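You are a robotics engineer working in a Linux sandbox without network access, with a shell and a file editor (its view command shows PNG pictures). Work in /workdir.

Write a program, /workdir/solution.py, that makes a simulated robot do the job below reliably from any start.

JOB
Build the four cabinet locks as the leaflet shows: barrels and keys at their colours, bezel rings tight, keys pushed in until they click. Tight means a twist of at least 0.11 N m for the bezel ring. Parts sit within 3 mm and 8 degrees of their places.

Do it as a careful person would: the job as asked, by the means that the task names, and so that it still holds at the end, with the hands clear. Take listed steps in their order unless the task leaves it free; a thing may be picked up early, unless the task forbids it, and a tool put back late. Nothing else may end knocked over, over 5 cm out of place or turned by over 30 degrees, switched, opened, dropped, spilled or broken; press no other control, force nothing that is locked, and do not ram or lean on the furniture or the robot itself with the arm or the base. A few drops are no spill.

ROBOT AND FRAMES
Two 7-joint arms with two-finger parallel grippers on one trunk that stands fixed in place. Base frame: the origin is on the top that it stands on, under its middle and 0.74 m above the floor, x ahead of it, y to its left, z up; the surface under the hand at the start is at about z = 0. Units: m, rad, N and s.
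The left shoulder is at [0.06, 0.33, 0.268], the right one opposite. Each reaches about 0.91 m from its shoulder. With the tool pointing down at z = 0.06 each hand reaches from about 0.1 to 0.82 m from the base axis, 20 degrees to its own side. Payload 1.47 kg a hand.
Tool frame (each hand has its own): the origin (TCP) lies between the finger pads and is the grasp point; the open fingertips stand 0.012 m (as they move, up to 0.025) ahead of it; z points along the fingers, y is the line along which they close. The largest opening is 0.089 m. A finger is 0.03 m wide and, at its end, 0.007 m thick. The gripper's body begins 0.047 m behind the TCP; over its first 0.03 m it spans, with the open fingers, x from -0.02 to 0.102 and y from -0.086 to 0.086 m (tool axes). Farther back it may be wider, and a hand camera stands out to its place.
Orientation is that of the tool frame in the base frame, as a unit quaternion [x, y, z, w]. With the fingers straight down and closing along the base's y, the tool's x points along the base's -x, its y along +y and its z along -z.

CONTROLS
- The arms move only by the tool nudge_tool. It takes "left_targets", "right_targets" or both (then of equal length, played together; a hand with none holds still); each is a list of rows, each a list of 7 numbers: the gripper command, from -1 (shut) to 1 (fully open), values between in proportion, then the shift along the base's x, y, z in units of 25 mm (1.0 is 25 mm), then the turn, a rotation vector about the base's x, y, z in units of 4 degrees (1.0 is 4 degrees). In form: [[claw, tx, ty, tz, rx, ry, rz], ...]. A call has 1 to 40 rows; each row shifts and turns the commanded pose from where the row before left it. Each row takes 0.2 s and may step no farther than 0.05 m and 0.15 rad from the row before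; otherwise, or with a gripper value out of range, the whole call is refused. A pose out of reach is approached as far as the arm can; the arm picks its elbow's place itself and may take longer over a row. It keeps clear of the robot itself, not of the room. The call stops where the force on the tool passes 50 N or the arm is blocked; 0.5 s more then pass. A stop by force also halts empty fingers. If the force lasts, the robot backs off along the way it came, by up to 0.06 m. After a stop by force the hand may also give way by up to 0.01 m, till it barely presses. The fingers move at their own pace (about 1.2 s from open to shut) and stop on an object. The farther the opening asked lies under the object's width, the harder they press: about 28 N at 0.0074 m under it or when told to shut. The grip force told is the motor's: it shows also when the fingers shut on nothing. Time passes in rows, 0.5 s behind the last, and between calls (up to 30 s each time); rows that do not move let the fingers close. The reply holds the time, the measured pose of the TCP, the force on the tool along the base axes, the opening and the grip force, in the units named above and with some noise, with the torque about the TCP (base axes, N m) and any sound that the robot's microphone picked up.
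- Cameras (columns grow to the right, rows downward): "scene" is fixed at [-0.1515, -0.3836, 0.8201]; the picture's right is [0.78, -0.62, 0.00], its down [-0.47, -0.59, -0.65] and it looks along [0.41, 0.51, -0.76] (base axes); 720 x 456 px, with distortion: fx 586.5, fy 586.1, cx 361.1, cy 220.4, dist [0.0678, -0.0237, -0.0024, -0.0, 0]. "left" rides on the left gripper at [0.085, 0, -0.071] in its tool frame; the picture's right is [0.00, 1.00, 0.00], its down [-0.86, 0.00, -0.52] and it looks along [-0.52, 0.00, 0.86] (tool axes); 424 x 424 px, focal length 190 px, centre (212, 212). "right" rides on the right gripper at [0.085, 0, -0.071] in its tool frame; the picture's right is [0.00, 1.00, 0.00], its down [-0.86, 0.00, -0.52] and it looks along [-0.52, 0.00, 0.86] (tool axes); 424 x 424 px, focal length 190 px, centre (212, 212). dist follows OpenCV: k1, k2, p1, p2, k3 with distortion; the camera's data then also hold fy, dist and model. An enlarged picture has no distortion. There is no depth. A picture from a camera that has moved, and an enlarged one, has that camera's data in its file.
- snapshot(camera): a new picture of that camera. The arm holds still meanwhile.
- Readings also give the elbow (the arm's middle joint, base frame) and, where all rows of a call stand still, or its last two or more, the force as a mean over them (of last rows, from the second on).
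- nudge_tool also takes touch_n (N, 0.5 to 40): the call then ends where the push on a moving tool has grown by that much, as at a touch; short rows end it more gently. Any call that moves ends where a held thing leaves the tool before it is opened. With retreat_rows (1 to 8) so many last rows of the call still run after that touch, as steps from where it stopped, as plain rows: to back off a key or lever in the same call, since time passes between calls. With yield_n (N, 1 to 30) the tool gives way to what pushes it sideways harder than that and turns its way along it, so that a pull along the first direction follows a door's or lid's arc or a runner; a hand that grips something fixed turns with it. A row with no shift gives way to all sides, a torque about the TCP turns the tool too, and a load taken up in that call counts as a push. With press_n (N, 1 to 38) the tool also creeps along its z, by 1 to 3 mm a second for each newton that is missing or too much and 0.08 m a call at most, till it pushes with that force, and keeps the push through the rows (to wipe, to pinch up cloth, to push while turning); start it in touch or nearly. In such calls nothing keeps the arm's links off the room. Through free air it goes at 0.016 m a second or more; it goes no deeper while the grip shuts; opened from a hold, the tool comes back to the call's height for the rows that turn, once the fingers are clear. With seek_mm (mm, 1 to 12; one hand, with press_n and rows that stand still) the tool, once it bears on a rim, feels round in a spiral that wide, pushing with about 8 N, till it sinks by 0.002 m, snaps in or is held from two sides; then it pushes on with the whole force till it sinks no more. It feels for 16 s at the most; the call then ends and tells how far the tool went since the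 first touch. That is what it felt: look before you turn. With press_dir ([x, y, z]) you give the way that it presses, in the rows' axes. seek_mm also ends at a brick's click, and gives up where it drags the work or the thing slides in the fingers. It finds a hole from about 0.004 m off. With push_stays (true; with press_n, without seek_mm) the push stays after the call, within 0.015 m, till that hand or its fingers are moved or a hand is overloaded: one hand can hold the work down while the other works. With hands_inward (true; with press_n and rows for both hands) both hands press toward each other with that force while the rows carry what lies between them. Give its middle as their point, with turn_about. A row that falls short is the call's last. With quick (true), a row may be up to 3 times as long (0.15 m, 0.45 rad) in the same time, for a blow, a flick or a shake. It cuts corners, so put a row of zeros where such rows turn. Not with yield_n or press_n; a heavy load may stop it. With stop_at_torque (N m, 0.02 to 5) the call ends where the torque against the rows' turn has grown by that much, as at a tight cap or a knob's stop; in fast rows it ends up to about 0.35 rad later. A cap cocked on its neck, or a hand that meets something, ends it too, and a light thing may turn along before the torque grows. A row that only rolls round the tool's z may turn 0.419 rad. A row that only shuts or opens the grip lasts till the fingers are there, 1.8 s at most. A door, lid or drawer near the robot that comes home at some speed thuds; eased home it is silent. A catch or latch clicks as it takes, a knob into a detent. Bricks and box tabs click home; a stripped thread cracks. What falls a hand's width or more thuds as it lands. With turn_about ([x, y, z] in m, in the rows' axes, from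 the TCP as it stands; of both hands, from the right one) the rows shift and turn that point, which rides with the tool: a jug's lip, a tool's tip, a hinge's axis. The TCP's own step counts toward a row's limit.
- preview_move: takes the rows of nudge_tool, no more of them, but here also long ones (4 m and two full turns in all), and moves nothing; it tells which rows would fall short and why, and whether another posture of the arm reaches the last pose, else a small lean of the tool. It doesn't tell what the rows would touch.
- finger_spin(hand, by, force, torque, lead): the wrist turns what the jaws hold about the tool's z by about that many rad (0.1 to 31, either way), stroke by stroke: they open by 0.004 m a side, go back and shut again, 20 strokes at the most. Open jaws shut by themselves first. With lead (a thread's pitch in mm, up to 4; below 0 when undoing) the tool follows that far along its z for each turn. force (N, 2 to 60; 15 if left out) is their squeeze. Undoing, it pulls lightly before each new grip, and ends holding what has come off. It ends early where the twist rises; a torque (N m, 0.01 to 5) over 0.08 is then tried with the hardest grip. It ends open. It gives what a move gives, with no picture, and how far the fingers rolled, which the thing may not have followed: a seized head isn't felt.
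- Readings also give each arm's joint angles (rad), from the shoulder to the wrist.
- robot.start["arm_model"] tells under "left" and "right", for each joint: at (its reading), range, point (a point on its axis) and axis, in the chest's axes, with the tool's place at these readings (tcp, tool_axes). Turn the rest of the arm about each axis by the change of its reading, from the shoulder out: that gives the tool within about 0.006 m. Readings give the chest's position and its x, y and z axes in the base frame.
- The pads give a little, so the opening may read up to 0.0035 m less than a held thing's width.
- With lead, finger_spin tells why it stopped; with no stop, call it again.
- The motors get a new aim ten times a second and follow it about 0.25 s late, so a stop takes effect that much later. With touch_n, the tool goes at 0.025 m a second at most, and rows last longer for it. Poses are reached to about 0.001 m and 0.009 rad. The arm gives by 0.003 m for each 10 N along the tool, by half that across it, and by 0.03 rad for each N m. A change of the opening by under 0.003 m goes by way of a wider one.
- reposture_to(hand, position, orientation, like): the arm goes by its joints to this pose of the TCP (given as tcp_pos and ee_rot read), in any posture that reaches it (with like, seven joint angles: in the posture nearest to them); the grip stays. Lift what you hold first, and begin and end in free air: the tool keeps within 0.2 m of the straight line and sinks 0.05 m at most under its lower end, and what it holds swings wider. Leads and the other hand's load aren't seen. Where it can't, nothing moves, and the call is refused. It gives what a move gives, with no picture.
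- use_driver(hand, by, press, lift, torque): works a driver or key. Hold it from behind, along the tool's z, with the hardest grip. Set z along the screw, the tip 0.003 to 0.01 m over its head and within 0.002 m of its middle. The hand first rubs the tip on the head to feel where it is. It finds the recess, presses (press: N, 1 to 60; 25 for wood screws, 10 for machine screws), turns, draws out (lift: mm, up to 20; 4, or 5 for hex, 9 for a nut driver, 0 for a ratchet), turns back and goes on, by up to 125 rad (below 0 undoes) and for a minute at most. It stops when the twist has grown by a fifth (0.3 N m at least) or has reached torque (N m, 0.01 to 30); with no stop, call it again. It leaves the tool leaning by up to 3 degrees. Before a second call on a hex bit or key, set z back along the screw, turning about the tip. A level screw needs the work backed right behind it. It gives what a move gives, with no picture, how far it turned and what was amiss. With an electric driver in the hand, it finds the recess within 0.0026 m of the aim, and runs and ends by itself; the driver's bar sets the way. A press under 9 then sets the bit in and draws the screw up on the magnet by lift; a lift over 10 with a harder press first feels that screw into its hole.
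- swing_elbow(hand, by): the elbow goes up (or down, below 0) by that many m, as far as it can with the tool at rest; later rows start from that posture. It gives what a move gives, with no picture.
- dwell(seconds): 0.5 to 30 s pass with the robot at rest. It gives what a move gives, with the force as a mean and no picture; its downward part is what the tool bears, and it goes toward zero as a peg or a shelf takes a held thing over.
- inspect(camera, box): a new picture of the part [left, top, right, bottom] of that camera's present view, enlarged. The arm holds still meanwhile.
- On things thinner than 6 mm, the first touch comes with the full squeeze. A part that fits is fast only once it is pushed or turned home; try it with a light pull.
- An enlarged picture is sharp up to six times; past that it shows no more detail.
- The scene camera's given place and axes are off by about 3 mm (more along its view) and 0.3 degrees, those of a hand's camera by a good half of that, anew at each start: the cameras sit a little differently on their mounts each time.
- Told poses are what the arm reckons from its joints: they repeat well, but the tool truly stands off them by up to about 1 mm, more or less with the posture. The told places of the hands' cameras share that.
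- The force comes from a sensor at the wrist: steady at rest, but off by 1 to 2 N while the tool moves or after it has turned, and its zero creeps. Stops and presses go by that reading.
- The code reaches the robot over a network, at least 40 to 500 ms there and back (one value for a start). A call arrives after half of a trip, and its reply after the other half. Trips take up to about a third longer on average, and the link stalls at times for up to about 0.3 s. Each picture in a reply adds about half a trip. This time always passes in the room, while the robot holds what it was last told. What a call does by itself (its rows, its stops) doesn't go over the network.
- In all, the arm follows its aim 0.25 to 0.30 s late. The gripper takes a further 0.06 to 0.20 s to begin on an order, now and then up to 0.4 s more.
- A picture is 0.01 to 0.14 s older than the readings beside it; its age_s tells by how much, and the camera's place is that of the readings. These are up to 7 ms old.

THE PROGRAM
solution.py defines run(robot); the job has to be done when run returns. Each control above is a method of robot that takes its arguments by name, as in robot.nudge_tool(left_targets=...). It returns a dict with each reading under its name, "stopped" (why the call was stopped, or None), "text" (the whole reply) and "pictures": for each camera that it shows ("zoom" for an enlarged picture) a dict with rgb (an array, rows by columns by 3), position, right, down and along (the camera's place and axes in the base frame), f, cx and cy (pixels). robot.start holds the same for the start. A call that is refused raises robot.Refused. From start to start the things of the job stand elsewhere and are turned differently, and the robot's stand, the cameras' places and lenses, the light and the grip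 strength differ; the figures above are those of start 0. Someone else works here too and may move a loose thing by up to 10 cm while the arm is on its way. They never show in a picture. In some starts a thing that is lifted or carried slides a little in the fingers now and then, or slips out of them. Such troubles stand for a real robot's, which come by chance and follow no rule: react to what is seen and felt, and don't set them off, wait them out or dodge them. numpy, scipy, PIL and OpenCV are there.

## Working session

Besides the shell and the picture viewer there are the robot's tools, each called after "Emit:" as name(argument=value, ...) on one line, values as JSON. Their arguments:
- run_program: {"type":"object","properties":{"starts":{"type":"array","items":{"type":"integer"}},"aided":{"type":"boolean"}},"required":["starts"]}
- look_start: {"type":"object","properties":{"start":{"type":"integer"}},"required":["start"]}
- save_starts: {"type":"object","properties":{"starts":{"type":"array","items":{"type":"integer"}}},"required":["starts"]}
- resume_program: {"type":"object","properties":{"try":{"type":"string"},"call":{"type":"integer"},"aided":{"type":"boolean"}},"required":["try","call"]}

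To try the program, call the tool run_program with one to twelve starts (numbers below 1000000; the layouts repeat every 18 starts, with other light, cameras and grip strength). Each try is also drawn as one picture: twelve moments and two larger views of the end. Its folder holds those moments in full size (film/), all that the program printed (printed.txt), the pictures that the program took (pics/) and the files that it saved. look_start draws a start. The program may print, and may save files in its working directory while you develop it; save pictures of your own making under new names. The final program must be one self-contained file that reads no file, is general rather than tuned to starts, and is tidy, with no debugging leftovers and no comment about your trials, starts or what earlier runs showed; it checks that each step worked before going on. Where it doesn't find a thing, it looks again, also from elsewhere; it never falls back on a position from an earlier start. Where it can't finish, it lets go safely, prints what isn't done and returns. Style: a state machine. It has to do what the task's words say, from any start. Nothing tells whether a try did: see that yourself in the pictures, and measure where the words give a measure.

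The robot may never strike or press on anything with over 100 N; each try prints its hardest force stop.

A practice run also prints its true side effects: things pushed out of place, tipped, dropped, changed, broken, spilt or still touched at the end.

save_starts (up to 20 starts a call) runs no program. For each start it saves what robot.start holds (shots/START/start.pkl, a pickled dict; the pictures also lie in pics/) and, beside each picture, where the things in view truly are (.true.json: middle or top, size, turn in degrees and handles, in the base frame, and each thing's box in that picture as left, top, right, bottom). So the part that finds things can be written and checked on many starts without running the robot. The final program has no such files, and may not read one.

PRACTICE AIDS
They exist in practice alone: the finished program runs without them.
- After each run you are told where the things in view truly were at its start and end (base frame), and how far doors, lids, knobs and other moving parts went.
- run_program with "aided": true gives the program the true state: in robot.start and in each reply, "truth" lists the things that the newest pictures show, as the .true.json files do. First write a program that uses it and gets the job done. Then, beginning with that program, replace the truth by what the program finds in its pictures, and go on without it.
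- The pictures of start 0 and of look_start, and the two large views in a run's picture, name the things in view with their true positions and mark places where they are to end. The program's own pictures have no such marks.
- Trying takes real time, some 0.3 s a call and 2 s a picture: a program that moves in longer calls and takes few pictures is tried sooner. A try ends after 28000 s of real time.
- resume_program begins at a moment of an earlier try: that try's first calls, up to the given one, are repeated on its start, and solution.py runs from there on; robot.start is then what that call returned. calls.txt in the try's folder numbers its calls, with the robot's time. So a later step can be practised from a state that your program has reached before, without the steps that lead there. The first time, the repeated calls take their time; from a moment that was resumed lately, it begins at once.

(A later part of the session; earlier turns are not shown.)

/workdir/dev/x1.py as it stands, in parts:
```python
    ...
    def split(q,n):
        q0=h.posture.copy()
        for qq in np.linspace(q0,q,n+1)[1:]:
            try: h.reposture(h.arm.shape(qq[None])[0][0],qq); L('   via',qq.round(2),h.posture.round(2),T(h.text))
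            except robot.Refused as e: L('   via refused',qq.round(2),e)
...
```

```bash
cd /workdir && cat src/90*
```

```text
# ---------------------------------------------------------------------------- the job

THREAD_PITCH, TIGHT_TORQUE = 1 * MM, 0.17
SLOT_LEAD = 3  # Tightening a ring turns its lock back by about this many degrees, the play in the nest.
TRIES_PER_STEP = 8

# A step of the leaflet.  Heights of the part's origin: where it is set down and where it ends.
# entry: how far above its seat it meets the lock; slack: how far above it it may be let go;
# force: the push (N) with which it is set in; built: its kind once it is in.
Step = collections.namedtuple("Step", "kind seat end entry slack force built")
STEPS = (Step(HOUSINGS, 0.0275, 0.0275, 0.012, 0.005, 7, SEATED_HOUSINGS),
         Step(BARRELS, 0.032, 0.032, 0.0303, 0.019, 4, SEATED_BARRELS),
         Step(RINGS, 0.0485, 0.0445, 0.007, 0.002, 4, RINGS),
         Step(KEYS, 0.064, 0.064, 0.027, 0.016, 13, SEATED_KEYS))


class Lock:
    """One nest of the fixture and what has been built in it."""

    def __init__(self, colour, base):
        self.colour, self.base = colour, base
        self.stack = [Part(NESTS, None, base @ shift(NEST.origin * MM * Z))]
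        self.failures, self.trouble = 0, None

    done = property(lambda self: len(self.stack) - 1)
    step = property(lambda self: STEPS[self.done])
    open = property(lambda self: self.done < len(STEPS) and self.failures < TRIES_PER_STEP)

    def fail(self, trouble, weight=1.0):
        self.failures, self.trouble = self.failures + weight, trouble

    def needs(self):
        """The sorts of the parts that it still lacks, in their order."""
        return [(step.kind, None if step.kind.paint is None else self.colour) for step in STEPS[self.done:]]

    def place(self, height):
        """The pose of its next part at that height."""
        return self.base @ shift(height * Z) @ turn(Z, SLOT_LEAD * (self.step.kind is BARRELS))

    def hindered_by(self, part):
        """Whether a loose part stands where the fingers go when they set in the next one."""
        points = carry(inv(self.base), np.concatenate(part.pieces()))
        top = self.stack[-1].pose[2, 3] + self.stack[-1].kind.top
        return ((norm(points[:, :2], axis=1) < 0.033) & (points[:, 2] > top + 3 * MM)).any()


class State(enum.Enum):
    SURVEY = enum.auto()
    CHOOSE = enum.auto()
    SEARCH = enum.auto()
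    PICK = enum.auto()
    SET_ASIDE = enum.auto()
    CARRY = enum.auto()
    INSERT = enum.auto()
    TURN_BARREL = enum.auto()
    TIGHTEN = enum.auto()
    CHECK = enum.auto()
    RECOVER = enum.auto()
    FINISH = enum.auto()
    DONE = enum.auto()


class Job:
    """The state machine.  Each state is the method of its name, which returns the next state."""

    def __init__(self, robot):
        self.robot = robot
        self.hands = [Hand(robot, name) for name in HANDS]
        self.scout = Scout(self.hands)
        self.room = self.scout.room
        self.locks, self.tried = [], []
        self.hand, self.lock, self.part, self.last_seen = self.hands[0], None, None, HUB
        self.mishaps = 0

    def run(self):
        state = State.SURVEY
        while state is not State.DONE:
            try:
                state = getattr(self, state.name.lower())()
            except (Mishap, self.robot.Refused) as trouble:
                state = self.after(trouble)

    def after(self, trouble):
        self.mishaps += 1
        if self.lock:
            self.lock.fail(str(trouble))
        return State.RECOVER if self.mishaps < (60 if self.locks else 3) else State.FINISH

    # States

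    def survey(self):
        """Maps the bench, calibrates the cameras and finds the parts."""
        scout = self.scout
        for hand in self.hands:
            hand.set_opening(0.03)
        views = scout.overviews(TILES)
        if not scout.map_bench(views):
            views += scout.overviews(WIDER_TILES)
            if not scout.map_bench(views):
                raise Mishap("the fixture was not found")
        scout.calibrate(views)
        self.locks = [Lock(colour, scout.fixture @ shift(y * MM * Y)) for colour, y in zip(scout.colours, NEST_ROW)]
        scout.find_cups(views)
        scout.hunt(views, self.wanted())
        return State.CHOOSE

    def choose(self):
        """Takes the next step in the leaflet's order and the part for it, or a part that is in its way."""
        locks = [lock for lock in self.locks if lock.open]
        if not locks:
            return State.FINISH
        parts = self.scout.parts
        self.lock = lock = min(locks, key=lambda lock: (lock.done, any(map(lock.hindered_by, parts))))
        fitting = [part for part in parts if part.sort == lock.needs()[0]]
        if not fitting:
            return State.SEARCH
        self.part = min(list(filter(lock.hindered_by, parts)) or fitting,
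                        key=lambda part: min(norm(at(part.pose) - at(other.base)) for other in self.locks))
        return State.PICK

    def search(self):
        """Looks for missing parts: where one was last seen, then over ever more of the bench."""
        scout = self.scout
        for spots in ([self.last_seen], TILES, WIDER_TILES):
            if not scout.missing(self.wanted()) or scout.hunt(scout.overviews(spots), self.wanted()):
                return State.CHOOSE
        if not any(part.sort == self.lock.needs()[0] for part in scout.parts):
            self.lock.fail(f"the {self.lock.step.kind.name} was not found", TRIES_PER_STEP / 2)
        return State.CHOOSE

    def pick(self):
        """Comes over the part, sees that it is still there, grips it and lifts it."""
        part, room = self.part, self.room
        self.last_seen = at(part.pose)
        grasp, width = self.reach_grasp(part)
        hand = self.hand
        hand.set_opening(width + PLAY)
        seen = sight(hand, part, 0.004)[0]
        if seen.score < 0.55 * part.score:
            raise Mishap(f"the {part} is not where it was")
        grasp = seen.pose @ inv(part.pose) @ grasp
        hover, near, _ = approach(grasp)
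        self.tried.append(grasp)
        hand.move(near)
        if hand.feel(grasp, 4, 4 * MM) > 3 * MM:
            raise Mishap(f"the fingers met something above the {part}")
        if hand.stopped:
            hand.move(shift(1.5 * MM * Z) @ hand.aim)
        hand.set_opening(0)
        hand.span, hand.held = width, inv(hand.pose) @ seen.pose
        hand.held[1, 3] = 0
        if not hand.holds():
            raise Mishap(f"the fingers missed the {part}")
        hand.load, hand.turn_score = part, 0.0
        self.scout.forget(part)
        hand.move(near, hover)
        self.tried.pop()
        return State.CARRY if part.sort == self.lock.needs()[0] else State.SET_ASIDE

    def set_aside(self):
        """Stands the held part on a free spot, from where it can be taken with a plain grasp."""
        hand = self.hand
        measure_load(hand)
        chains, costs = self.ways_aside(hand.load, hand.held, hand.span, [0, 90])
        hover, near, goal = chains[self.reach([hand], chains, costs, hand.span + PLAY, "a free spot")]
        self.tried.append(goal)
        hand.move(near)
        if hand.feel(shift(-3 * MM * Z) @ goal, 3) > 0.014 and hand.load.kind is not KEYS:
            raise Mishap("the free spot was taken")
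        self.tried.pop()
        self.release(hover)
        self.lock.fail("its part could not be brought into place", 0.5)
        self.scout.examine(self.last_seen)
        return State.SEARCH

    def carry(self):
        """Brings the held part over its lock, turned as it has to go in."""
        hand = self.hand
        turn_known = measure_load(hand)
        chains, costs = self.ways_in(hand.held, hand.span, turn_known)
        if self.room.reach(self.room.options([hand], chains, costs, tool_points(hand)), chains):
            return State.INSERT
        return State.SET_ASIDE

    def insert(self):
        """Lines the held part up with the lock as the camera sees both, and feels it in."""
        hand, lock, step = self.hand, self.lock, self.lock.step
        measure_load(hand)
        seat, upright = self.sight_seat(), pointed(hand.aim @ hand.held, Z)
        twist = half_turn(heading(seat[:3, 0]) - heading(upright[:3, 0]))
        if step.kind is not RINGS and abs(twist) < 30:
            upright = upright @ turn(Z, twist)
        seat = moved_to(upright, at(seat))
        short = shortfall(self.room, (seat @ inv(hand.held))[None], hand.span)[0]
        for x, y, spin in PROBES[step.kind]:
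            goal = seat @ shift([x * MM, y * MM, 0]) @ turn(Z, spin) @ inv(hand.held)
            above = shift((step.entry + 4 * MM) * Z) @ goal
            hand.move(above)
            hand.feel(shift((short or -3 * MM) * Z) @ goal, step.force)
            if not hand.holds():
                raise Mishap(f"the {hand.load} left the fingers")
            if hand.pose[2, 3] - goal[2, 3] < step.slack + MM:
                break
            hand.move(above)
        else:
            raise Mishap(f"the {hand.load} did not go in")
        self.release(approach(goal, step.entry + 0.02)[0])
        return State.TIGHTEN if step.kind is RINGS else State.CHECK

    def turn_barrel(self):
        """Takes the seated barrel by its cap and turns its slot to where the leaflet has it."""
        barrel = Part(SEATED_BARRELS, self.lock.colour, self.lock.place(self.lock.step.seat))
        barrel, view, (hover, near, grasp) = self.come_over(barrel, 0.0145, 0.0144)
        hand = self.hand
        slot = fit_spin(view, SLOT, barrel.pose, 0.8)[1]
        twist = half_turn(heading(self.lock.place(0)[:3, 0]) - heading(slot[:3, 0]))
        hand.set_opening(0.018)
        hand.move(near @ turn(Z, twist / 2))
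        hand.feel(shift(-3 * MM * Z) @ grasp @ turn(Z, twist / 2), 3, MM)
        hand.move(shift(1.2 * MM * Z) @ hand.aim)
        hand.set_opening(0)
        hand.glide(hand.aim @ turn(Z, -twist), stop_at_torque=0.08)
        self.release(hover @ turn(Z, -twist / 2))
        return State.CHECK

    def tighten(self):
        """Sees that the ring sits on its housing, and screws it down until it is tight."""
        ring = Part(RINGS, None, self.lock.place(self.lock.step.seat))
        _, _, (hover, near, grasp) = self.come_over(ring, -0.0035, 0.0286)
        hand = self.hand
        hand.move(near)
        if hand.feel(grasp, 4, 4 * MM) > 2 * MM:
            raise Mishap("the fingers met something above the bezel ring")
        tight = any(hand.screw(4.9, THREAD_PITCH, torque=TIGHT_TORQUE) for _ in range(2))
        hand.move(moved_to(hand.aim, at(hover)))
        if not tight:
            raise Mishap("the bezel ring did not get tight")
        return State.CHECK

    def check(self):
        """Looks from two sides at whether the part sits as it should."""
        lock, step = self.lock, self.lock.step
        place, colour = lock.place(step.end), lock.needs()[0][1]
        views = [self.hand.photo(at(place), 0.08)]
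        views += filter(None, [self.scout.close_look(at(place), views)])
        seen = Finder(views, None).refine(step.built, colour, place)
        error = inv(place) @ seen.pose
        if seen.score < 0.35 or abs(at(error)).max() > 2.7 * MM or tilt(error) > 7:
            raise Mishap(f"the {seen} does not sit in its place")
        if step.kind is BARRELS:
            slot = max((fit_spin(view, SLOT, seen.pose, 0.8) for view in views), key=lambda found: found[0])[1]
            if abs(half_turn(heading((inv(place) @ slot)[:3, 0]))) > 4:
                lock.fail("the barrel's slot is not straight")
                return State.TURN_BARREL if lock.open else State.CHOOSE
        lock.stack.append(Part(step.built, colour, place))
        lock.failures = 0
        self.scout.fixed.append(lock.stack[-1])
        self.scout.refresh()
        return State.CHOOSE

    def recover(self):
        """Backs off after a mishap; goes on with the part if it is still held, else looks for it."""
        hand = self.hand
        if hand.load and not hand.holds():
            hand.load, self.last_seen = None, carry(hand.pose, TIP * Z) * [1, 1, 0] + 0.02 * Z
        if not hand.load and not hand.opening:
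            hand.set_opening(hand.width + PLAY)
        for low in self.hands:
            if low.pose[2, 3] < 0.14:
                low.glide(moved_to(low.aim, at(low.aim) * [1, 1, 0] + 0.15 * Z), touch_n=15)
        if hand.load:
            going_on = self.lock.open and hand.load.sort == self.lock.needs()[0]
            return State.CARRY if going_on and (int(self.lock.failures) % 2 or hand.load.kind is KEYS) else State.SET_ASIDE
        if not self.locks:
            return State.SURVEY
        self.scout.forget(self.part)
        self.scout.examine(self.last_seen)
        return State.SEARCH if self.lock else State.CHOOSE

    def finish(self):
        """Takes the hands away and tells what is not done."""
        for hand in self.hands:
            try:
                if hand.load:
                    hand.feel(moved_to(hand.aim, at(hand.aim) * [1, 1, 0]), 3, 4 * MM)
                    self.release(shift(0.1 * Z) @ hand.aim)
                self.room.park(hand)
            except (Mishap, self.robot.Refused) as trouble:
                print(f"The {hand.name} hand could not be taken away: {trouble}")
        if not self.locks:
            print("Not done: no lock is built, as the fixture could not be surveyed.")
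        for lock in self.locks:
            if lock.needs():
                lacking = ", ".join(kind.name for kind, _ in lock.needs())
                print(f"Not done: the {lock.colour} lock lacks its {lacking} ({lock.trouble or 'not begun'}).")
        return State.DONE

    # What the states share

    def wanted(self):
        return [sort for lock in self.locks if lock.open for sort in lock.needs()]

    def shunned(self, tools):
        """A cost for tool poses like those at which something has gone wrong before."""
        return sum(4.0 * ((norm(at(tools) - at(tried), axis=1) < 0.02) & (angle(tools[:, :3, 0], tried[:3, 0]) < 40))
                   for tried in self.tried)

    def reach(self, hands, chains, costs, opening, what, preferred=None):
        """Brings one of the hands to the start of one of the chains of poses; gives its number."""
        options = functools.partial(self.room.options, hands, chains, costs, tool_points(hands[0], opening))
        reached = preferred and self.room.reach((option for option in options() if preferred(*option)), chains)
        reached = reached or self.room.reach(options(), chains)
        if not reached:
            raise Mishap(f"no hand can reach {what}")
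        self.hand = reached[0]
        return reached[1]

    def reach_grasp(self, part):
        """Brings a hand over a grasp, if possible one from which the part can be stood up.

        Gives the grasp's pose and width.
        """
        room, opening = self.room, GRIPS[part.kind][0].width * MM + PLAY
        self.scout.refresh(part)
        tools, widths, costs = grasps(room, part, [0])
        costs = np.where(costs + self.shunned(tools) < 6, costs, np.inf)
        if not any(room.options(self.hands, approach(tools), costs, tool_points(self.hand, opening))):
            tools, widths, costs = grasps(room, part, range(-150, 151, 15))
        self.scout.refresh()
        helds, verdicts = inv(tools) @ part.pose, {}

        def stands(hand, index, _):
            held, span = helds[index], widths[index]
            grasp = (hand, span, round(pitch_of(held)), *at(held).round(3))
            if grasp not in verdicts:
                ways = [self.ways_in(held, span, part.kind is KEYS)] if part.sort == self.lock.needs()[0] else []
                ways += [self.ways_aside(part, held, span, [0])] if part.kind is not KEYS or not ways else []
                verdicts[grasp] = any(any(room.options([hand], *way, tool_points(hand, span))) for way in ways)
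            return verdicts[grasp]

        index = self.reach(self.hands, approach(tools), costs + self.shunned(tools), opening, f"the {part}", stands)
        return tools[index], widths[index]

    def ways_in(self, held, span, turn_known):
        """Chains of tool poses that set a part held like that into the lock, and their costs."""
        step = self.lock.step
        tools = np.array([self.lock.place(step.seat) @ turn(Z, spin) @ inv(held) for spin in AROUND])
        astray = {HOUSINGS: np.inf, BARRELS: 8, RINGS: 0, KEYS: np.inf}[step.kind]
        costs = np.where(turn_known & (np.array(AROUND) % 180 == 0), 0, astray)
        return approach(tools, step.entry + 0.006), costs + release_costs(self.room, tools, span, step.slack)

    def ways_aside(self, part, held, span, tilts):
        """Chains of tool poses that set a part down with one of these tilts, and their costs."""
        if part.kind is KEYS:
            places = [thing.pose @ turn(Z, spin) for thing in self.scout.fixed for spin in (0, 180)
                      if thing.kind is HOLDERS and not thing.among(self.scout.parts)]
        else:
            pitch = pitch_of(held)
            rests = [turn(Y, np.copysign(lean, pitch)) @ pointed(tool_turn(0, pitch) @ held, Z) for lean in tilts]
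            places = [shift(spot + part.kind.depth(rest) * Z) @ turn(Z, spin) @ moved_to(rest, np.zeros(3))
                      for spot in free_spots(self.room, at(part.pose)) for rest in rests for spin in AROUND[::2]]
        places = np.reshape(places, (-1, 4, 4))
        tools = places @ inv(held)
        awkward = tilt(places) / 4 + 4 * places[:, 0, 2]
        return approach(tools), release_costs(self.room, tools, span, 2 * MM) + self.shunned(tools) + awkward

    def sight_seat(self):
        """The pose in which the next part has to be set down, as the hand's camera sees the lock."""
        lock = self.lock
        below, view = sight(self.hand, lock.stack[-1], 0.004)
        if below.score < 0.3:
            raise Mishap(f"the {lock.colour} lock does not look as it was left")
        seat = lock.place(lock.step.seat)
        if lock.step.kind is KEYS:
            barrel = moved_to(seat, np.r_[at(below.pose)[:2], lock.stack[-2].pose[2, 3]])
            return levelled(fit_spin(view, SLOT, barrel, 0.8)[1]) @ shift(lock.step.seat * Z)
        return moved_to(seat, np.r_[at(below.pose)[:2], lock.step.seat])

    def come_over(self, part, height, width):
        """Brings a hand straight over a part of the lock, to grip it with the tips at that height on it.

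        Gives the part as seen from there, the view, and the chain of tool poses.
        """
        def chain(point, yaw):
            return approach(shift(point + (height + TIP) * Z) @ tool_turn(yaw))

        chains = np.array([chain(at(part.pose), yaw) for yaw in AROUND])
        index = self.reach(self.hands, chains, np.zeros(len(chains)), width + PLAY, f"the {part}",
                           lambda hand, index, posture: abs(posture[6]) < 1.2)
        self.hand.set_opening(width + PLAY)
        seen, view = sight(self.hand, part, 0.003)
        if seen.score < 0.45 or norm(at(seen.pose) - at(part.pose)) > 0.004:
            raise Mishap(f"the {part} does not sit in its place")
        return seen, view, chain(at(seen.pose), AROUND[index])

    def release(self, hover):
        """Lets go of the held part and backs off, first straight up."""
        hand = self.hand
        if hand.load:
            hand.load, self.last_seen = None, at(hand.pose @ hand.held)
        hand.set_opening(hand.width + PLAY)
        hand.move(shift(0.025 * Z) @ hand.aim, hover)


# Where a part is tried in turn if it does not go in: x and y in mm, and its turn in degrees.
CROSS = [(0, 0, 0), (1.3, 0, 0), (-1.3, 0, 0), (0, 1.3, 0), (0, -1.3, 0)]
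PROBES = {HOUSINGS: CROSS[:1] + [(0, 0, spin) for spin in (6, -6, 12, -12)] + CROSS[1:],
          BARRELS: CROSS, RINGS: CROSS,
          KEYS: [(x, y, 0) for y in (0, 1.3, -1.3) for x in (0, 2.5, -2.5)]}


def run(robot):
    Job(robot).run()
```

```bash
cd /workdir && cat dev/lib.py dev/trace.py dev/scramble.py dev/x3.py dev/ed.py dev/sum.sh dev/tr.sh; ls runs | tail -30
```

```text
import sys,glob,pickle,time,json
sys.path[:0]=['/workdir/dev','/workdir']
for _f in sorted(glob.glob('/workdir/src/*.py')): exec(compile(open(_f).read(),_f,'exec'))
from mont import mont
np.set_printoptions(precision=4,suppress=True,linewidth=200)
def mkview(p,mount=np.eye(4)):
    c=np.eye(4); c[:3]=np.array([p[k] for k in('right','down','along','position')]).T
    return View(p['rgb'],c@mount,p['f'],(p['cx'],p['cy']))
def loadpic(f):
    f=f[:-4] if f.endswith('.png') else f
    d=json.load(open(f+'.json')); d['rgb']=cv2.imread(f+'.png')[:,:,::-1].copy(); return d
def draw(view,items,centre=None,size=0.06,out=420,text=''):
    """items: (shape,pose)"""
    if centre is None: c=view.size/2-.5; half=view.size[0]/2
    else: c=view.project(centre); half=size/2/view.grain(centre)
    s=out/2/half; M=np.array([[s,0,out/2-s*c[0]],[0,s,out/2-s*c[1]]])
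    im=cv2.warpAffine(view.rgb[:,:,::-1].astype(np.float32),M,(out,out),flags=cv2.INTER_CUBIC).clip(0,255)
    im=(255*(im/max(im.max(),1))**.75).astype(np.uint8).copy()
    for k,(sh,po) in enumerate(items):
        for u in view.edges(sh,po)[1]:
            u=M@[*u,1]; cv2.circle(im,(int(u[0]*16),int(u[1]*16)),12,[(0,0,255),(0,255,0),(255,0,255),(0,255,255)][k%4],-1,cv2.LINE_AA,4)
    cv2.putText(im,text,(3,14),0,.5,(0,255,255)); return im
def tune(make,params,cases,firm,rounds=3,step=0.15,fixed=()):
    """cases: list of [views,pose]; maximises support over dims"""
    def total(p,keep=False):
        sh=make(**p); s=[]
        for c in cases:
            po=fit(c[0],sh,c[2] if len(c)>2 else c[1],firm,(0.8,0.5),start=c[1]); s.append(support(c[0],sh,po))
            if keep: c[1]=po
        return np.mean(s)
    for r in range(rounds):
        for k in params:
            if k in fixed: continue
            d=np.array([-2,-1,0,1,2])*step; v=[total({**params,k:params[k]+x}) for x in d]
            a,b,_=np.polyfit(d,v,2); params[k]=round(float(params[k]+(np.clip(-b/2/a,d[0],d[-1]) if a<0 else d[np.argmax(v)])),2)
        print(round(total(params,True),3),params,flush=True)
    return params
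class FakeRobot:
    class Refused(Exception): pass
    def __init__(s,i): s.start=pickle.load(open(f'/workdir/shots/{i}/start.pkl','rb'))
def layout(i):
    T=[]
    for c in ('scene','left','right'):
        d=json.load(open(f'/workdir/shots/{i}/pics/000_{c}.true.json')); d=d if isinstance(d,list) else d[[k for k in d if isinstance(d[k],list)][0]]
        for t in d:
            if not any(u['name']==t['name'] and u['centre']==t['centre'] for u in T): T.append(t)
    return T
RUNS=(38,40,43,44,45,48,49,50,52)
def load10(n):
    truth,log,sk,F=pickle.load(open(f'/workdir/runs/010_start{n}/log.pkl','rb'))
    for e in log: e['v']=View(e['rgb'],e['told']@sk[e['hand']],e['f'],e['c'],e['screens'])
    for h in HANDS:
        g=np.median([e['v'].tones(carry(F,np.array([[x,y,10] for x in(-12,0,12,22) for y in(-56,0,56)])*MM)) for e in log if e['tag']=='calib' and e['hand']==h],(0,1))
        for e in log:
            if e['hand']==h: e['v'].grey=g
    return truth,log,F
def kind_of(name):
    k=[k for k in (HOUSINGS,BARRELS,RINGS,KEYS) if k.name in name]; return (k[0],name.split()[0] if k[0].paint is not None else None) if k else (None,None)
def floor_of(F):
    fl=np.zeros(MAP_SIZE,np.float32); x,y,_=at(F)
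    for p in [raised(oblong(.228,.128,0,(x+.029,y+s*.235)),.008) for s in(-1,1)]+[carry(F,p) for p in FIXTURE.pieces()]: stamp(fl,p)
    return fl
ORDER=(HOUSINGS,BARRELS,RINGS,KEYS)
def views_of(run):
    f=open(glob.glob(f'/workdir/runs/{run}*/views.pkl')[0],'rb'); out=[]
    while True:
        try: e=pickle.load(f)
        except EOFError: return out
        e['v']=View(cv2.imdecode(e.pop('jpg'),1),e['cam'],e['f'],e['c'],e['screens'],e['grey']); out.append(e)


# ---- development tracing (not part of the final program)
import pickle as _pk, time as _tm, traceback as _tb, resource as _rs
def run(robot):
    t0=_tm.time(); out=open('trace.txt','w'); meta=[]; tag=['']; clock=[0.0]
    def L(*a): print(f'{_tm.time()-t0:5.0f} {clock[0]:5.0f}',*a,file=out,flush=True)
    globals()['L']=L
    mm=lambda v:(np.asarray(v)*1000).round(1).tolist()
    P=lambda p:f'{mm(at(p))} tilt {tilt(p):.1f} yaw {heading(p[:3,0]):.1f}'
    last=globals()['LAST']={}; ncall=[0]; globals()['TAG']=tag
    class Proxy:
        Refused=robot.Refused; start=robot.start
        def __getattr__(s,n):
            def f(**k):
                ncall[0]+=1
                try: r=getattr(robot,n)(**k)
                except robot.Refused as e: L('  REFUSED',n,str(e)[:200]); raise
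                last['r']=r; clock[0]=r.get('time_s',clock[0]); t=r.get('text','')
                if r.get('stopped') or 'heard' in t: L('  !',ncall[0],n,r.get('stopped'),t[t.find('heard'):][:60].split('\n')[0] if 'heard' in t else '')
                if n=='finger_spin': L('  spin',' | '.join(x for x in t.split('\n') if not x.startswith(('left_','right_','chest','time'))),r[k['hand']+'_joint angles'][6],r[k['hand']+'_tcp_pos'])
                return r
            return f
    def wrap(owner,name,after):
        f=owner[name] if isinstance(owner,dict) else getattr(owner,name)
        def g(*a,**k):
            r=f(*a,**k); after(r,*a,**k); return r
        owner.__setitem__(name,g) if isinstance(owner,dict) else setattr(owner,name,g)
    def ph(v,h,point,field):
        meta.append(dict(n=ncall[0],tag=tag[0],hand=h.name,cam=v.camera,f=v.focal,c=v.centre,screens=v.screens,grey=h.grey,pose=h.pose,aim=h.aim,point=point,held=h.held,load=h.load and str(h.load),truth=last['r'].get('truth'),jpg=cv2.imencode('.png',v.rgb)[1] if tag[0]!='survey' or field<.1 else cv2.imencode('.jpg',v.rgb,[1,98])[1]))
        _pk.dump(meta.pop(),pics); pics.flush()
    pics=open('views.pkl','wb'); G=globals()
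    wrap(Hand,'photo',ph)
    wrap(Hand,'feel',lambda r,h,t,f,*a:L(f'  feel #{ncall[0]} left {r*1000:.1f} off',mm(at(h.pose)-at(t))[:2],'F',h.force.round(1).tolist(),'w',mm(h.width)))
    wrap(Hand,'move',lambda r,h,*t:norm(at(h.pose)-at(h.aim))>.0012 and L('  landed off',mm(at(h.pose)-at(h.aim))))
    wrap(Hand,'set_opening',lambda r,h,o:o==0 and L('  shut',mm(h.width),'F',h.force.round(1).tolist()))
    wrap(Hand,'reposture',lambda r,h,p,q:abs(h.posture-q).max()>.4 and L('  posture off',q.round(2),h.posture.round(2)))
    wrap(Scout,'note',lambda r,s,p:L(f'  note #{ncall[0]}',p,P(p.pose),f'{p.score:.2f}'))
    wrap(Scout,'examine',lambda r,s,p:L(f'  examined #{ncall[0]}',mm(p)))
    wrap(Scout,'calibrate',lambda r,s,e:L('  fixture',P(s.fixture),s.colours))
    wrap(G,'sight',lambda r,h,p,reach:L(f'  sight #{ncall[0]}',p,mm(at(r[0].pose)-at(p.pose)),f'{r[0].score:.2f}'))
    wrap(G,'fit_spin',lambda r,v,s,p,pl:L(f'  fit_spin {r[0]:.2f} yaw {half_turn(heading(r[1][:3,0])):.1f}'))
    wrap(Job,'reach_grasp',lambda r,j,p:L('  grasp',j.hand.name,P(r[0]),'held',P(inv(r[0])@p.pose),'q',j.hand.posture.round(2).tolist()))
    def mis(r,j,t):
        L('MISHAP',t)
        if j.mishaps>=G.get('MAXMIS',8): raise RuntimeError('too many mishaps')
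    wrap(Job,'after',mis)
    wrap(Finder,'refine',lambda r,f,k,c,p:tag[0]=='check' and L(f'  check #{ncall[0]}',r,P(inv(p)@r.pose),f'{r.score:.2f}'))
    ml=G['measure_load']
    def ml2(h):
        b=h.held; r=ml(h); L(f'  load #{ncall[0]}',mm(at(h.held)-at(b)),f'swing {angle(b[:3,2],h.held[:3,2]):.1f}',r); return r
    G['measure_load']=ml2
    for st in State:
        n=st.name.lower()
        if n=='done': continue
        def mk(n,f):
            def g(j):
                tag[0]=n
                if n!='choose': L(n.upper(),f'#{ncall[0]}',j.lock and j.lock.colour,j.part)
                return f(j)
            return g
        setattr(Job,n,mk(n,getattr(Job,n)))
    job=Job(Proxy())
    if 'EXPERIMENT' in G: G['EXPERIMENT'](job,L)
    try:
        job.run()
        tag[0]='end'; job.scout.close_look(at(job.scout.fixture),(),[job.hands[0]],180,0.3,0.3)
    except Exception:
        L(_tb.format_exc()); print('CRASH')
    L('END mishaps',job.mishaps,'cpu',round(_tm.process_time()),'MB',_rs.getrusage(0).ru_maxrss//1024,[l.done for l in job.locks])
def true_sort(name):
    k=[k for k in (HOUSINGS,BARRELS,RINGS,KEYS) if k.name in name]
    return (k[0],name.split()[0] if k[0].paint is not None else None) if k else (None,None)
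def scramble(job,L,counts,marginal=False,zones=(.55,.25,.2)):
    """practice only: lets parts fall from carrying height; needs an aided run"""
    scout,room=job.scout,job.room; G=globals(); TAG[0]='survey'
    rng=np.random.default_rng(int(abs(job.robot.start['pictures']['scene']['position'][1])*1e6)); T=[]
    for h in job.hands: h.set_opening(.03)
    views=[]
    for t in TILES:
        v=scout.overview(t)
        if v: views.append(v); T+=[t for t in LAST['r']['truth'] if t not in T]
    scout.map_bench(views); scout.calibrate(views); scout.find_cups(views)
    job.locks=[Lock(c,scout.fixture@shift(y*MM*Y)) for c,y in zip(scout.colours,NEST_ROW)]; job.lock=job.locks[0]
    def part_of(t):
        k,c=true_sort(t['name']); up=k is KEYS and t['tilt']<20
        return Part(k,c,shift(np.array(t['centre'])+[0,0,.015*up])@turn(Z,t['yaw']+90*up)@turn(Y,t['tilt']),.7)
    for t in T:
        if true_sort(t['name'])[0]: scout.note(part_of(t))
    todo=[]
    for k,n in zip((HOUSINGS,BARRELS,RINGS,KEYS),counts):
        c=[p for p in scout.parts if p.kind is k and tilt(p.pose)<3]; rng.shuffle(c); todo+=c[:n]
    ps=G['pad_spots']; fallen=[]
    for p in todo:
        try:
            if marginal and p.kind is not KEYS:
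                side=rng.choice([.010,.013]); G['pad_spots']=lambda g:[s for s in ps(g) if abs(abs(s[1][0])-side)<1e-4]
            job.part=p; job.pick(); h=job.hand; L('holds',h.holds(),h.width)
            TAG[0]='held'; measure_load(h)
            f=at(scout.fixture); z=rng.choice(3,p=zones)
            spot=[np.r_[rng.uniform(.15,.45),rng.uniform(-.2,.25)+f[1],0],f+[rng.uniform(-.04,.04),rng.uniform(-.11,.11),.03],f+[rng.uniform(-.06,.12),rng.choice([-.19,.2]),.02]][z]
            pitch=rng.choice([0,-20,-45,-70]); ch=np.array([[shift(spot+.1*Z)@tool_turn(y,pitch)] for y in AROUND])
            job.reach([h],ch,rng.uniform(0,3,len(ch)),h.width,'spot'); measure_load(h)
        except Mishap as e: L('scramble:',e); h=job.hand
        G['pad_spots']=ps
        h.load=None; h.set_opening(.05); h.glide(shift(.04*Z)@h.aim); h.set_opening(.03); TAG[0]='after'
        if p in scout.parts: continue
        if scout.overview(at(h.pose)):
            for t in LAST['r']['truth']:
                if true_sort(t['name'])==p.sort and not part_of(t).among([q for q in scout.parts if q.sort==p.sort]):
                    q=part_of(t); scout.parts.append(q); scout.refresh(); fallen.append(q); L('fell',t,'from',(at(h.pose)*1000).round())
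    return fallen,rng
def EXPERIMENT(job,L):
    def go():
        p=job.robot.start['pictures']['scene']; loc=carry(inv(camera_pose(p)),at(job.hands[0].pose)); u,v=(np.array([p['cx'],p['cy']])+p['f']*loc[:2]/loc[2]).astype(int).tolist()
        try: cv2.imwrite('finger.png',job.robot.inspect(camera='scene',box=[u-50,max(0,v-50),u+50,max(0,v-50)+100])['pictures']['zoom']['rgb'][:,:,::-1])
        except Exception as e: L(e)
        fallen,rng=scramble(job,L,(4,3,2,4),True); scout=job.scout; T=[]; TAG[0]='over'
        for t in TILES:
            if scout.overview(t): T+=[t for t in LAST['r']['truth'] if t not in T]
        for t in T:
            if true_sort(t['name'])[0] and t['tilt']>4:
                V=[]; TAG[0]='close '+t['name']
                for k in range(4):
                    v=scout.close_look(np.array(t['centre'])+rng.uniform(-.005,.005,3),V)
                    if v: V.append(v)
    job.run=go
import glob
def edit(p,*pairs):
    p=glob.glob('/workdir/src/'+p+'*')[0] if p[0].isdigit() else '/workdir/'+p; s=open(p).read()
    for pr in pairs:
        if len(pr)==2:
            assert pr[0] in s,(p,pr[0]); s=s.replace(*pr)
        else:
            a=s.index(pr[0]); b=s.index(pr[1],a); s=s[:a]+pr[2]+s[b:]
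    open(p,'w').write(s)
#!/bin/bash
# short summary of traces of a run
for d in /workdir/runs/$1*; do echo "== $(basename $d) layout $(( ${d##*start} % 18 )) refused $(grep -c REFUSED $d/trace.txt) aside $(grep -c SET_ASIDE $d/trace.txt)"; grep -E "MISHAP|END|[a-z]Error|heard: [^s]" $d/trace.txt | grep -v "too many" | cut -c7-170 | sed 's/stopped in row [0-9]* ([a-z]* hand): //; s/; the commanded.*//' | uniq -f1 -c | cut -c6-130 | head -${2:-14}; grep -v CRASH $d/printed.txt; done
#!/bin/bash
# tr.sh RUN from to : the trace between two sim times
cut -c7- /workdir/runs/$1*/trace.txt | awk -v a=$2 -v b=$3 '$1>=a && $1<=b' | sed 's/stopped in row [0-9]* ([a-z]* hand): //; s/; the commanded.*//; s/the force on the tool changed.*/TOUCH/; s/ it found no way.*//' | uniq -f1 -c | cut -c6-200 | sed 's/^ 1 //'
010_start48
010_start49
010_start50
010_start51
010_start52
010_start53
011_start55
011_start57
012_start55
012_start57
013_start72
013_start74
013_start76
013_start77
013_start79
013_start80
013_start81
013_start84
013_start87
014_start84
015_start55
015_start84
016_start73
016_start74
016_start75
016_start81
016_start82
016_start83
016_start86
016_start88
```

```bash
cd /workdir && for d in runs/016*; do echo "== $d refused $(grep -c REFUSED $d/trace.txt)"; grep -E "scramble:|END|Error|  ! .*(left the tool|stopped)" $d/trace.txt | grep -v "force on the tool changed" | cut -c7-200; done; grep -h "holds" runs/016*/trace.txt | awk '{print $4}' | sort | uniq -c
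```

```text
== runs/016_start73 refused 11
  106 scramble: the fingers missed the housing
  619 END mishaps 0 cpu 40 MB 259 [0, 0, 0, 0]
== runs/016_start74 refused 9
  172 scramble: no hand can reach spot
  658 END mishaps 0 cpu 42 MB 264 [0, 0, 0, 0]
== runs/016_start75 refused 2
  642 END mishaps 0 cpu 43 MB 258 [0, 0, 0, 0]
== runs/016_start81 refused 7
   96 scramble: the fingers missed the housing
  560 END mishaps 0 cpu 38 MB 264 [0, 0, 0, 0]
== runs/016_start82 refused 3
  646 END mishaps 0 cpu 41 MB 260 [0, 0, 0, 0]
== runs/016_start83 refused 8
  619 END mishaps 0 cpu 40 MB 261 [0, 0, 0, 0]
== runs/016_start86 refused 3
  110   ! 69 nudge_tool stopped in row 2 (right hand): the held thing left the tool; the commanded pose is now the measured one 
  110 scramble: the right hand was stopped: stopped in row 2 (right hand): the held thing left the tool; the commanded pose is now the measured one
  233 scramble: the yellow barrel is not where it was
  627 END mishaps 0 cpu 41 MB 260 [0, 0, 0, 0]
== runs/016_start88 refused 7
  118 scramble: the fingers missed the housing
  804 END mishaps 0 cpu 42 MB 257 [0, 0, 0, 0]
     97 True
```

```bash
cd /workdir && cat > /tmp/a.py <<'E'
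import glob,re,collections
R=collections.defaultdict(list)
for f in sorted(glob.glob('runs/016*/trace.txt')):
    for l in open(f):
        if ' fell ' in l:
            t=eval(l[l.index('{'):l.rindex('}')+1]); R[t['name'].split()[-1]].append((round(t['tilt']),round(t['foot_top_z'][0]*1000) if 'foot_top_z' in t else None))
for k in R: print(k,sorted(R[k]))
print(t)
E
python /tmp/a.py
```

```text
housing [(0, 0), (0, 0), (0, 0), (0, 0), (0, 0), (0, 0), (0, 0), (0, 0), (0, 10), (67, -7), (72, -5), (76, -9), (77, -4), (93, -6), (100, -9), (100, -9), (100, -9), (100, -9), (100, -9), (100, -9), (100, -8), (100, -8), (100, -7), (100, -5), (100, 0), (100, 0), (100, 1), (111, 0), (126, -7), (135, -3)]
barrel [(0, 0), (0, 0), (0, 0), (0, 8), (52, 7), (87, 6), (88, -4), (88, -4), (88, -4), (88, -4), (88, -3), (88, -3), (88, -2), (88, -2), (88, -1), (88, -1), (88, -1), (88, 4), (88, 4), (88, 4), (88, 6), (119, 8), (180, 0)]
ring [(0, 0), (0, 0), (0, 8), (90, -746), (90, -746), (90, -744), (90, -742), (90, -6), (90, -5), (90, -4), (97, 14), (146, -2), (180, -740), (180, 0), (180, 0), (180, 0), (180, 10)]
key [(90, 0), (90, 0), (90, 0), (90, 0), (90, 0), (90, 0), (90, 0), (90, 0), (90, 0), (90, 0), (90, 0), (90, 8), (90, 8), (90, 8), (90, 8), (90, 8), (90, 8), (90, 10), (90, 10), (94, -1), (94, -1), (94, -1), (94, -1), (94, 7), (94, 7), (97, -1), (97, 7), (99, 9), (101, 0), (104, 0), (180, 8), (180, 10)]
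{'name': 'blue key', 'centre': [0.43, 0.189, 0.011], 'size': [0.006, 0.024, 0.051], 'yaw': -154.0, 'tilt': 90, 'foot_top_z': [0.008, 0.014]}
```

View /workdir/start0/pics/000_scene.png

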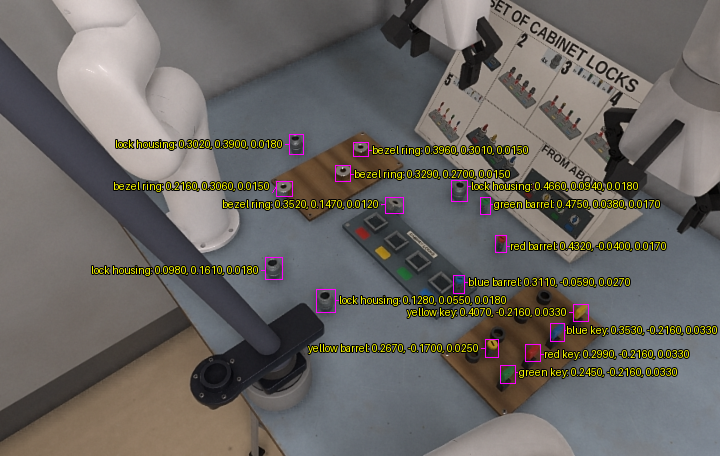

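```bash
cd /workdir && for d in runs/016*; do grep -E "PICK|grasp|shut|scramble:|load " $d/trace.txt | cut -c13-200 | awk '/PICK/{printf "\n%s %s %s ", $4,$5,$6} /grasp/{sub(/.*held/,""); sub(/q .*/,""); printf "%s", $0} /shut/{printf " w=%s", $2} /load/{sub(/.*#[0-9]*/,""); sub(/True|False/,""); printf " |%s", $0} /scramble/{printf " FAIL %s", substr($0,1,50)}' ; done | grep -E "^housing" | cut -c1-190
```

```text
housing    [-13.0, -0.0, 27.0] tilt 180.0 yaw 165.0  w=0.0 FAIL scramble: the fingers missed the housing
housing    [-13.0, -0.0, 27.0] tilt 180.0 yaw 150.0  w=21.2 | [-0.1, -1.5, 0.0] swing 0.4  | [-0.9, 0.9, -1.1] swing 0.6 
housing    [-10.0, 0.0, 27.0] tilt 180.0 yaw -105.0  w=21.2 | [0.3, 0.0, 0.1] swing 0.0  | [0.1, 0.0, -0.1] swing 0.0 
housing    [-13.0, 0.0, 27.0] tilt 180.0 yaw -120.0  w=20.9 | [0.1, 0.2, 0.1] swing 0.2  | [1.6, -0.0, 0.6] swing 0.1 
housing    [-10.0, -0.0, 27.0] tilt 180.0 yaw 150.0  w=21.1 | [-1.0, 0.6, -0.1] swing 0.6  | [0.9, 0.7, 0.1] swing 0.1 
housing    [-10.0, 0.0, 27.0] tilt 180.0 yaw -0.0  w=20.7 | [0.1, 0.5, 0.3] swing 0.2  | [1.3, -0.8, 1.5] swing 3.5 
housing    [-13.0, -0.0, 27.0] tilt 180.0 yaw -30.0  w=20.7 | [-0.4, -0.7, 0.1] swing 0.6  FAIL scramble: no hand can reach spot
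housing    [-10.0, 0.0, 27.0] tilt 180.0 yaw 150.0  w=21.3 | [-0.6, -0.2, -0.4] swing 0.5  | [0.9, -0.7, 0.9] swing 0.3 
housing    [-13.0, 0.0, 27.0] tilt 180.0 yaw -30.0  w=21.3 | [-0.4, -0.6, 0.0] swing 0.4  | [1.1, 0.3, 1.2] swing 0.1 
housing    [-10.0, 0.0, 27.0] tilt 180.0 yaw 75.0  w=21.3 | [0.0, -1.0, 0.1] swing 0.4  | [-0.4, -0.5, 0.1] swing 0.2 
housing    [-10.0, -0.0, 27.0] tilt 180.0 yaw -135.0  w=21.3 | [0.0, -0.3, 0.2] swing 0.4  | [0.8, -0.0, 0.2] swing 0.1 
housing    [-13.0, 0.0, 27.0] tilt 180.0 yaw 150.0  w=0.0 FAIL scramble: the fingers missed the housing
housing    [-10.0, -0.0, 27.0] tilt 180.0 yaw 15.0  w=21.3 | [-0.0, 0.6, 0.1] swing 0.1  | [-0.2, -0.1, 3.2] swing 5.8 
housing    [-13.0, 0.0, 27.0] tilt 180.0 yaw 30.0  w=21.3 | [-0.9, 0.4, -0.2] swing 0.3  | [1.5, 0.4, 0.9] swing 0.3 
housing    [-10.0, -0.0, 27.0] tilt 180.0 yaw 150.0  w=20.7 | [-0.3, 0.5, 0.1] swing 0.6  | [1.2, 0.5, 0.2] swing 0.3 
housing    [-10.0, -0.0, 27.0] tilt 180.0 yaw -90.0  w=20.7 | [-0.4, -0.4, 0.2] swing 0.4  | [0.2, 0.9, 0.1] swing 0.2 
housing    [-2.0, 0.0, 32.4] tilt 150.0 yaw -63.4  w=21.1 | [0.0, 0.1, -0.2] swing 0.1  | [1.1, -0.4, -0.3] swing 0.7 
housing    [13.0, 0.0, 27.0] tilt 180.0 yaw 105.0  w=21.1 | [0.1, 0.8, 0.1] swing 0.2  | [-0.7, -0.2, -0.1] swing 0.5 
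housing    [-10.0, 0.0, 27.0] tilt 180.0 yaw 150.0  w=20.8 | [-0.0, 1.0, 0.3] swing 0.5  | [0.2, 0.3, 0.4] swing 0.2 
housing    [-13.0, 0.0, 27.0] tilt 180.0 yaw -60.0  w=20.8 | [-0.4, -0.4, -0.1] swing 0.4  | [1.0, 0.4, 0.2] swing 0.2 
housing    [-10.0, 0.0, 27.0] tilt 180.0 yaw 45.0  w=21.3 | [-0.1, -0.0, 0.0] swing 0.1  | [0.8, 0.0, 0.5] swing 0.1 
housing    [-10.0, 0.0, 27.0] tilt 180.0 yaw 165.0  w=20.8 | [-0.1, 1.1, 0.2] swing 0.4  | [-0.8, -1.3, 2.2] swing 0.6 
housing    [-13.0, 0.0, 27.0] tilt 180.0 yaw 135.0  w=21.2 FAIL scramble: the right hand was stopped: stopped in r
housing    [-13.0, -0.0, 27.0] tilt 180.0 yaw 150.0  w=21.2 | [-0.6, 0.3, -0.1] swing 0.3  | [1.6, 0.6, 0.7] swing 0.3 
housing    [-13.0, 0.0, 27.0] tilt 180.0 yaw 105.0  w=21.2 | [-0.1, 0.8, 0.1] swing 0.2  | [1.2, 0.0, 0.3] swing 0.1 
housing    [-13.0, 0.0, 27.0] tilt 180.0 yaw -60.0  w=20.8 | [-0.4, -0.4, -0.0] swing 0.6  | [0.5, 0.4, 0.2] swing 0.1 
housing    [-10.0, 0.0, 27.0] tilt 180.0 yaw -30.0  w=0.0 FAIL scramble: the fingers missed the housing
housing    [17.1, -0.0, 26.5] tilt 165.0 yaw -15.5  w=20.7 | [-0.4, -0.7, 0.0] swing 0.6  | [0.4, 0.1, 1.3] swing 7.8 
housing    [-10.0, 0.0, 27.0] tilt 180.0 yaw 30.0  w=20.7 | [0.0, -1.2, 0.2] swing 0.4  | [0.0, 0.2, 0.2] swing 0.3 
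housing    [-13.0, 0.0, 27.0] tilt 180.0 yaw 60.0  w=20.7 | [0.1, -0.8, 0.1] swing 0.3  | [0.7, 0.0, 0.7] swing 0.3 
```

```bash
cd /workdir && for d in runs/016*; do grep -E "PICK|grasp|shut|scramble:|load " $d/trace.txt | cut -c13-200 | awk '/PICK/{printf "\n%s %s %s ", $4,$5,$6} /grasp/{sub(/.*held/,""); sub(/q .*/,""); sub(/yaw.*/,""); printf "%s", $0} /shut/{printf " w=%s", $2} /load/{sub(/.*#[0-9]*/,""); sub(/True|False/,""); sub(/swing/,"s"); printf " |%s", $0} /scramble/{printf " FAIL %s", substr($0,1,50)}' ; done | grep -vE "^housing|key" | cut -c1-150; grep -h REFUSED runs/016*/trace.txt | cut -c14-230 | sort | uniq -c | sort -rn | head -5
```

```text
green barrel   [-13.0, 0.0, 29.7] tilt 180.0  w=14.5 | [-0.1, -0.5, -0.0] s 0.4  | [-0.5, -0.4, -0.1] s 0.5 
blue barrel   [-13.0, -0.0, 29.7] tilt 180.0  w=14.5 | [-0.1, -0.7, -0.1] s 0.2  | [-0.0, -0.1, -0.0] s 0.3 
red barrel   [-10.0, 0.0, 29.7] tilt 180.0  w=13.9 | [-0.1, -0.3, -0.0] s 0.3  | [-0.0, -0.4, -0.0] s 0.4 
bezel ring   [14.2, -0.0, 21.3] tilt 165.0  w=28.7 | [-0.1, -0.4, -0.1] s 0.7  | [1.2, -0.1, 0.2] s 0.9 
bezel ring   [-13.0, 0.0, 21.5] tilt 180.0  w=28.4 | [-0.8, 0.0, -0.3] s 0.5  | [0.7, 0.1, 0.2] s 0.3 
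yellow barrel   [-13.0, -0.0, 29.7] tilt 180.0  w=15.0 | [-0.2, 0.7, -0.0] s 0.3  | [1.6, -0.3, -1.1] s 8.0 
green barrel   [-13.0, -0.0, 29.7] tilt 180.0  w=14.3 | [-0.5, -0.4, -0.1] s 0.3  | [1.7, 0.1, 0.5] s 0.3 
blue barrel   [-13.0, 0.0, 29.7] tilt 180.0  w=14.3 | [-0.0, -0.4, -0.1] s 0.4  | [0.5, -0.2, 0.1] s 0.6 
bezel ring   [-13.0, 0.0, 21.5] tilt 180.0  w=28.6 | [-0.6, -0.4, -0.1] s 0.0  | [0.9, -0.3, 0.2] s 0.1 
bezel ring   [-13.0, 0.0, 21.5] tilt 180.0  w=28.9 | [-0.6, 0.4, -0.2] s 0.2  | [1.6, -0.6, 0.3] s 0.1 
yellow barrel   [-10.0, 0.0, 29.7] tilt 180.0  w=14.5 | [-0.3, -0.2, -0.1] s 0.2  | [-0.2, 0.2, -0.0] s 0.2 
green barrel   [-10.0, 0.0, 29.7] tilt 180.0  w=14.5 | [-0.0, -0.4, -0.0] s 0.4  | [1.0, -0.4, -0.1] s 0.8 
blue barrel   [-13.0, 0.0, 29.7] tilt 180.0  w=14.5 | [-0.5, -0.3, -0.2] s 0.5  | [-0.9, 0.1, 0.0] s 5.7 
bezel ring   [13.0, 0.0, 21.5] tilt 180.0  w=28.7 | [-0.4, -0.7, -0.2] s 1.0  | [1.1, 0.4, 0.6] s 0.2 
bezel ring   [-10.0, 0.0, 21.5] tilt 180.0  w=28.4 | [0.2, -0.6, 0.0] s 0.5  | [-0.3, -0.1, -0.0] s 0.3 
green barrel   [-10.0, 0.0, 29.7] tilt 180.0  w=14.0 | [-0.4, -0.3, -0.1] s 0.6  | [0.7, -0.3, 0.4] s 0.8 
red barrel   [-10.0, -0.0, 29.7] tilt 180.0  w=14.3 | [-0.1, -0.3, -0.1] s 0.5  | [0.1, -0.3, -0.0] s 0.5 
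blue barrel   [10.0, 0.0, 29.7] tilt 180.0  w=14.3 | [0.2, 0.6, -0.1] s 0.2  | [-0.3, -0.3, -0.1] s 0.1 
bezel ring   [14.2, 0.0, 21.3] tilt 165.0  w=28.4 | [-0.5, 1.0, -0.1] s 0.4  | [0.1, -0.3, -0.1] s 0.2 
bezel ring   [-10.0, 0.0, 21.5] tilt 180.0  w=28.4 | [-0.0, 0.8, -0.0] s 0.6  | [0.3, 0.1, -0.0] s 0.4 
green barrel   [-6.2, 0.0, 29.2] tilt 165.0  w=14.3 | [-0.2, -0.0, -0.1] s 0.2  | [-0.3, 0.2, -1.0] s 0.6 
yellow barrel   [-13.0, -0.0, 29.7] tilt 180.0  w=15.0 | [-0.4, 0.5, -0.0] s 0.2  | [-0.3, 0.1, -0.1] s 0.4 
red barrel   [-10.0, -0.0, 29.7] tilt 180.0  w=15.0 | [-0.2, 0.4, -0.0] s 0.1  | [0.2, 0.1, -0.0] s 0.4 
bezel ring   [11.2, 0.0, 21.3] tilt 165.0  w=28.9 | [-0.8, -0.4, -0.1] s 0.8  | [0.3, -0.1, 0.0] s 0.1 
bezel ring   [10.0, 0.0, 21.5] tilt 180.0  w=28.6 | [-1.5, 0.2, -0.4] s 0.9  | [1.5, -1.1, -1.4] s 0.9 
green barrel   [-13.0, 0.0, 29.7] tilt 180.0  w=14.3 | [0.3, -0.5, 0.1] s 0.4  | [-0.3, 0.6, -0.0] s 0.1 
blue barrel   [-13.0, 0.0, 29.7] tilt 180.0  w=14.3 | [0.2, -0.0, -0.1] s 0.5  | [-0.1, -0.6, 2.7] s 3.5 
red barrel   [10.0, 0.0, 29.7] tilt 180.0  w=14.3 | [-0.0, 0.5, 0.0] s 0.6  | [0.3, 0.2, 0.1] s 0.4 
bezel ring   [-10.0, 0.0, 21.5] tilt 180.0  w=28.1 | [-0.1, -0.4, -0.0] s 0.5  | [1.2, 0.2, 0.2] s 0.2 
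bezel ring   [-13.0, 0.0, 21.5] tilt 180.0  w=28.9 | [-0.4, -0.7, -0.1] s 0.7  | [1.1, 0.4, 0.2] s 0.3 
green barrel   [-13.0, 0.0, 29.7] tilt 180.0  w=14.4 | [-0.3, 0.4, -0.1] s 0.1  | [-0.3, 0.3, -0.0] s 0.5 
red barrel   [-10.0, 0.0, 29.7] tilt 180.0  w=14.8 | [-0.6, 0.3, -0.1] s 0.6  | [1.3, 0.1, 0.3] s 0.7 
yellow barrel   [-10.0, 0.0, 29.7] tilt 180.0  FAIL scramble: the yellow barrel is not where it was
bezel ring   [-10.0, 0.0, 21.5] tilt 180.0  w=28.4 | [-0.9, 0.6, -0.3] s 0.8  | [0.1, -0.9, -0.1] s 0.6 
bezel ring   [-13.0, 0.0, 21.5] tilt 180.0  w=28.4 | [-0.7, 0.7, -0.2] s 0.2  | [0.4, -1.3, -0.0] s 0.5 
blue barrel   [-13.0, 0.0, 29.7] tilt 180.0  w=14.1 | [-0.4, 0.2, 5.0] s 0.2  | [-1.1, -0.8, 0.1] s 0.2 
green barrel   [-13.0, 0.0, 29.7] tilt 180.0  w=14.4 | [-0.5, -0.4, -0.1] s 0.3  | [1.6, 0.1, 1.3] s 0.2 
yellow barrel   [-10.0, 0.0, 29.7] tilt 180.0  w=14.4 | [-0.4, 0.4, -0.0] s 0.5  | [-0.4, 0.1, -0.1] s 0.3 
bezel ring   [-13.0, -0.0, 21.5] tilt 180.0  w=27.9 | [-0.7, -0.3, -0.2] s 0.6  | [-0.2, 0.1, -0.1] s 0.1 
bezel ring   [-10.0, 0.0, 21.5] tilt 180.0  w=27.9 | [0.0, -0.5, 0.1] s 0.2  | [-0.4, -0.3, -0.1] s 0.3 
     50  REFUSED reposture_to it found no way there; nothing moved
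```

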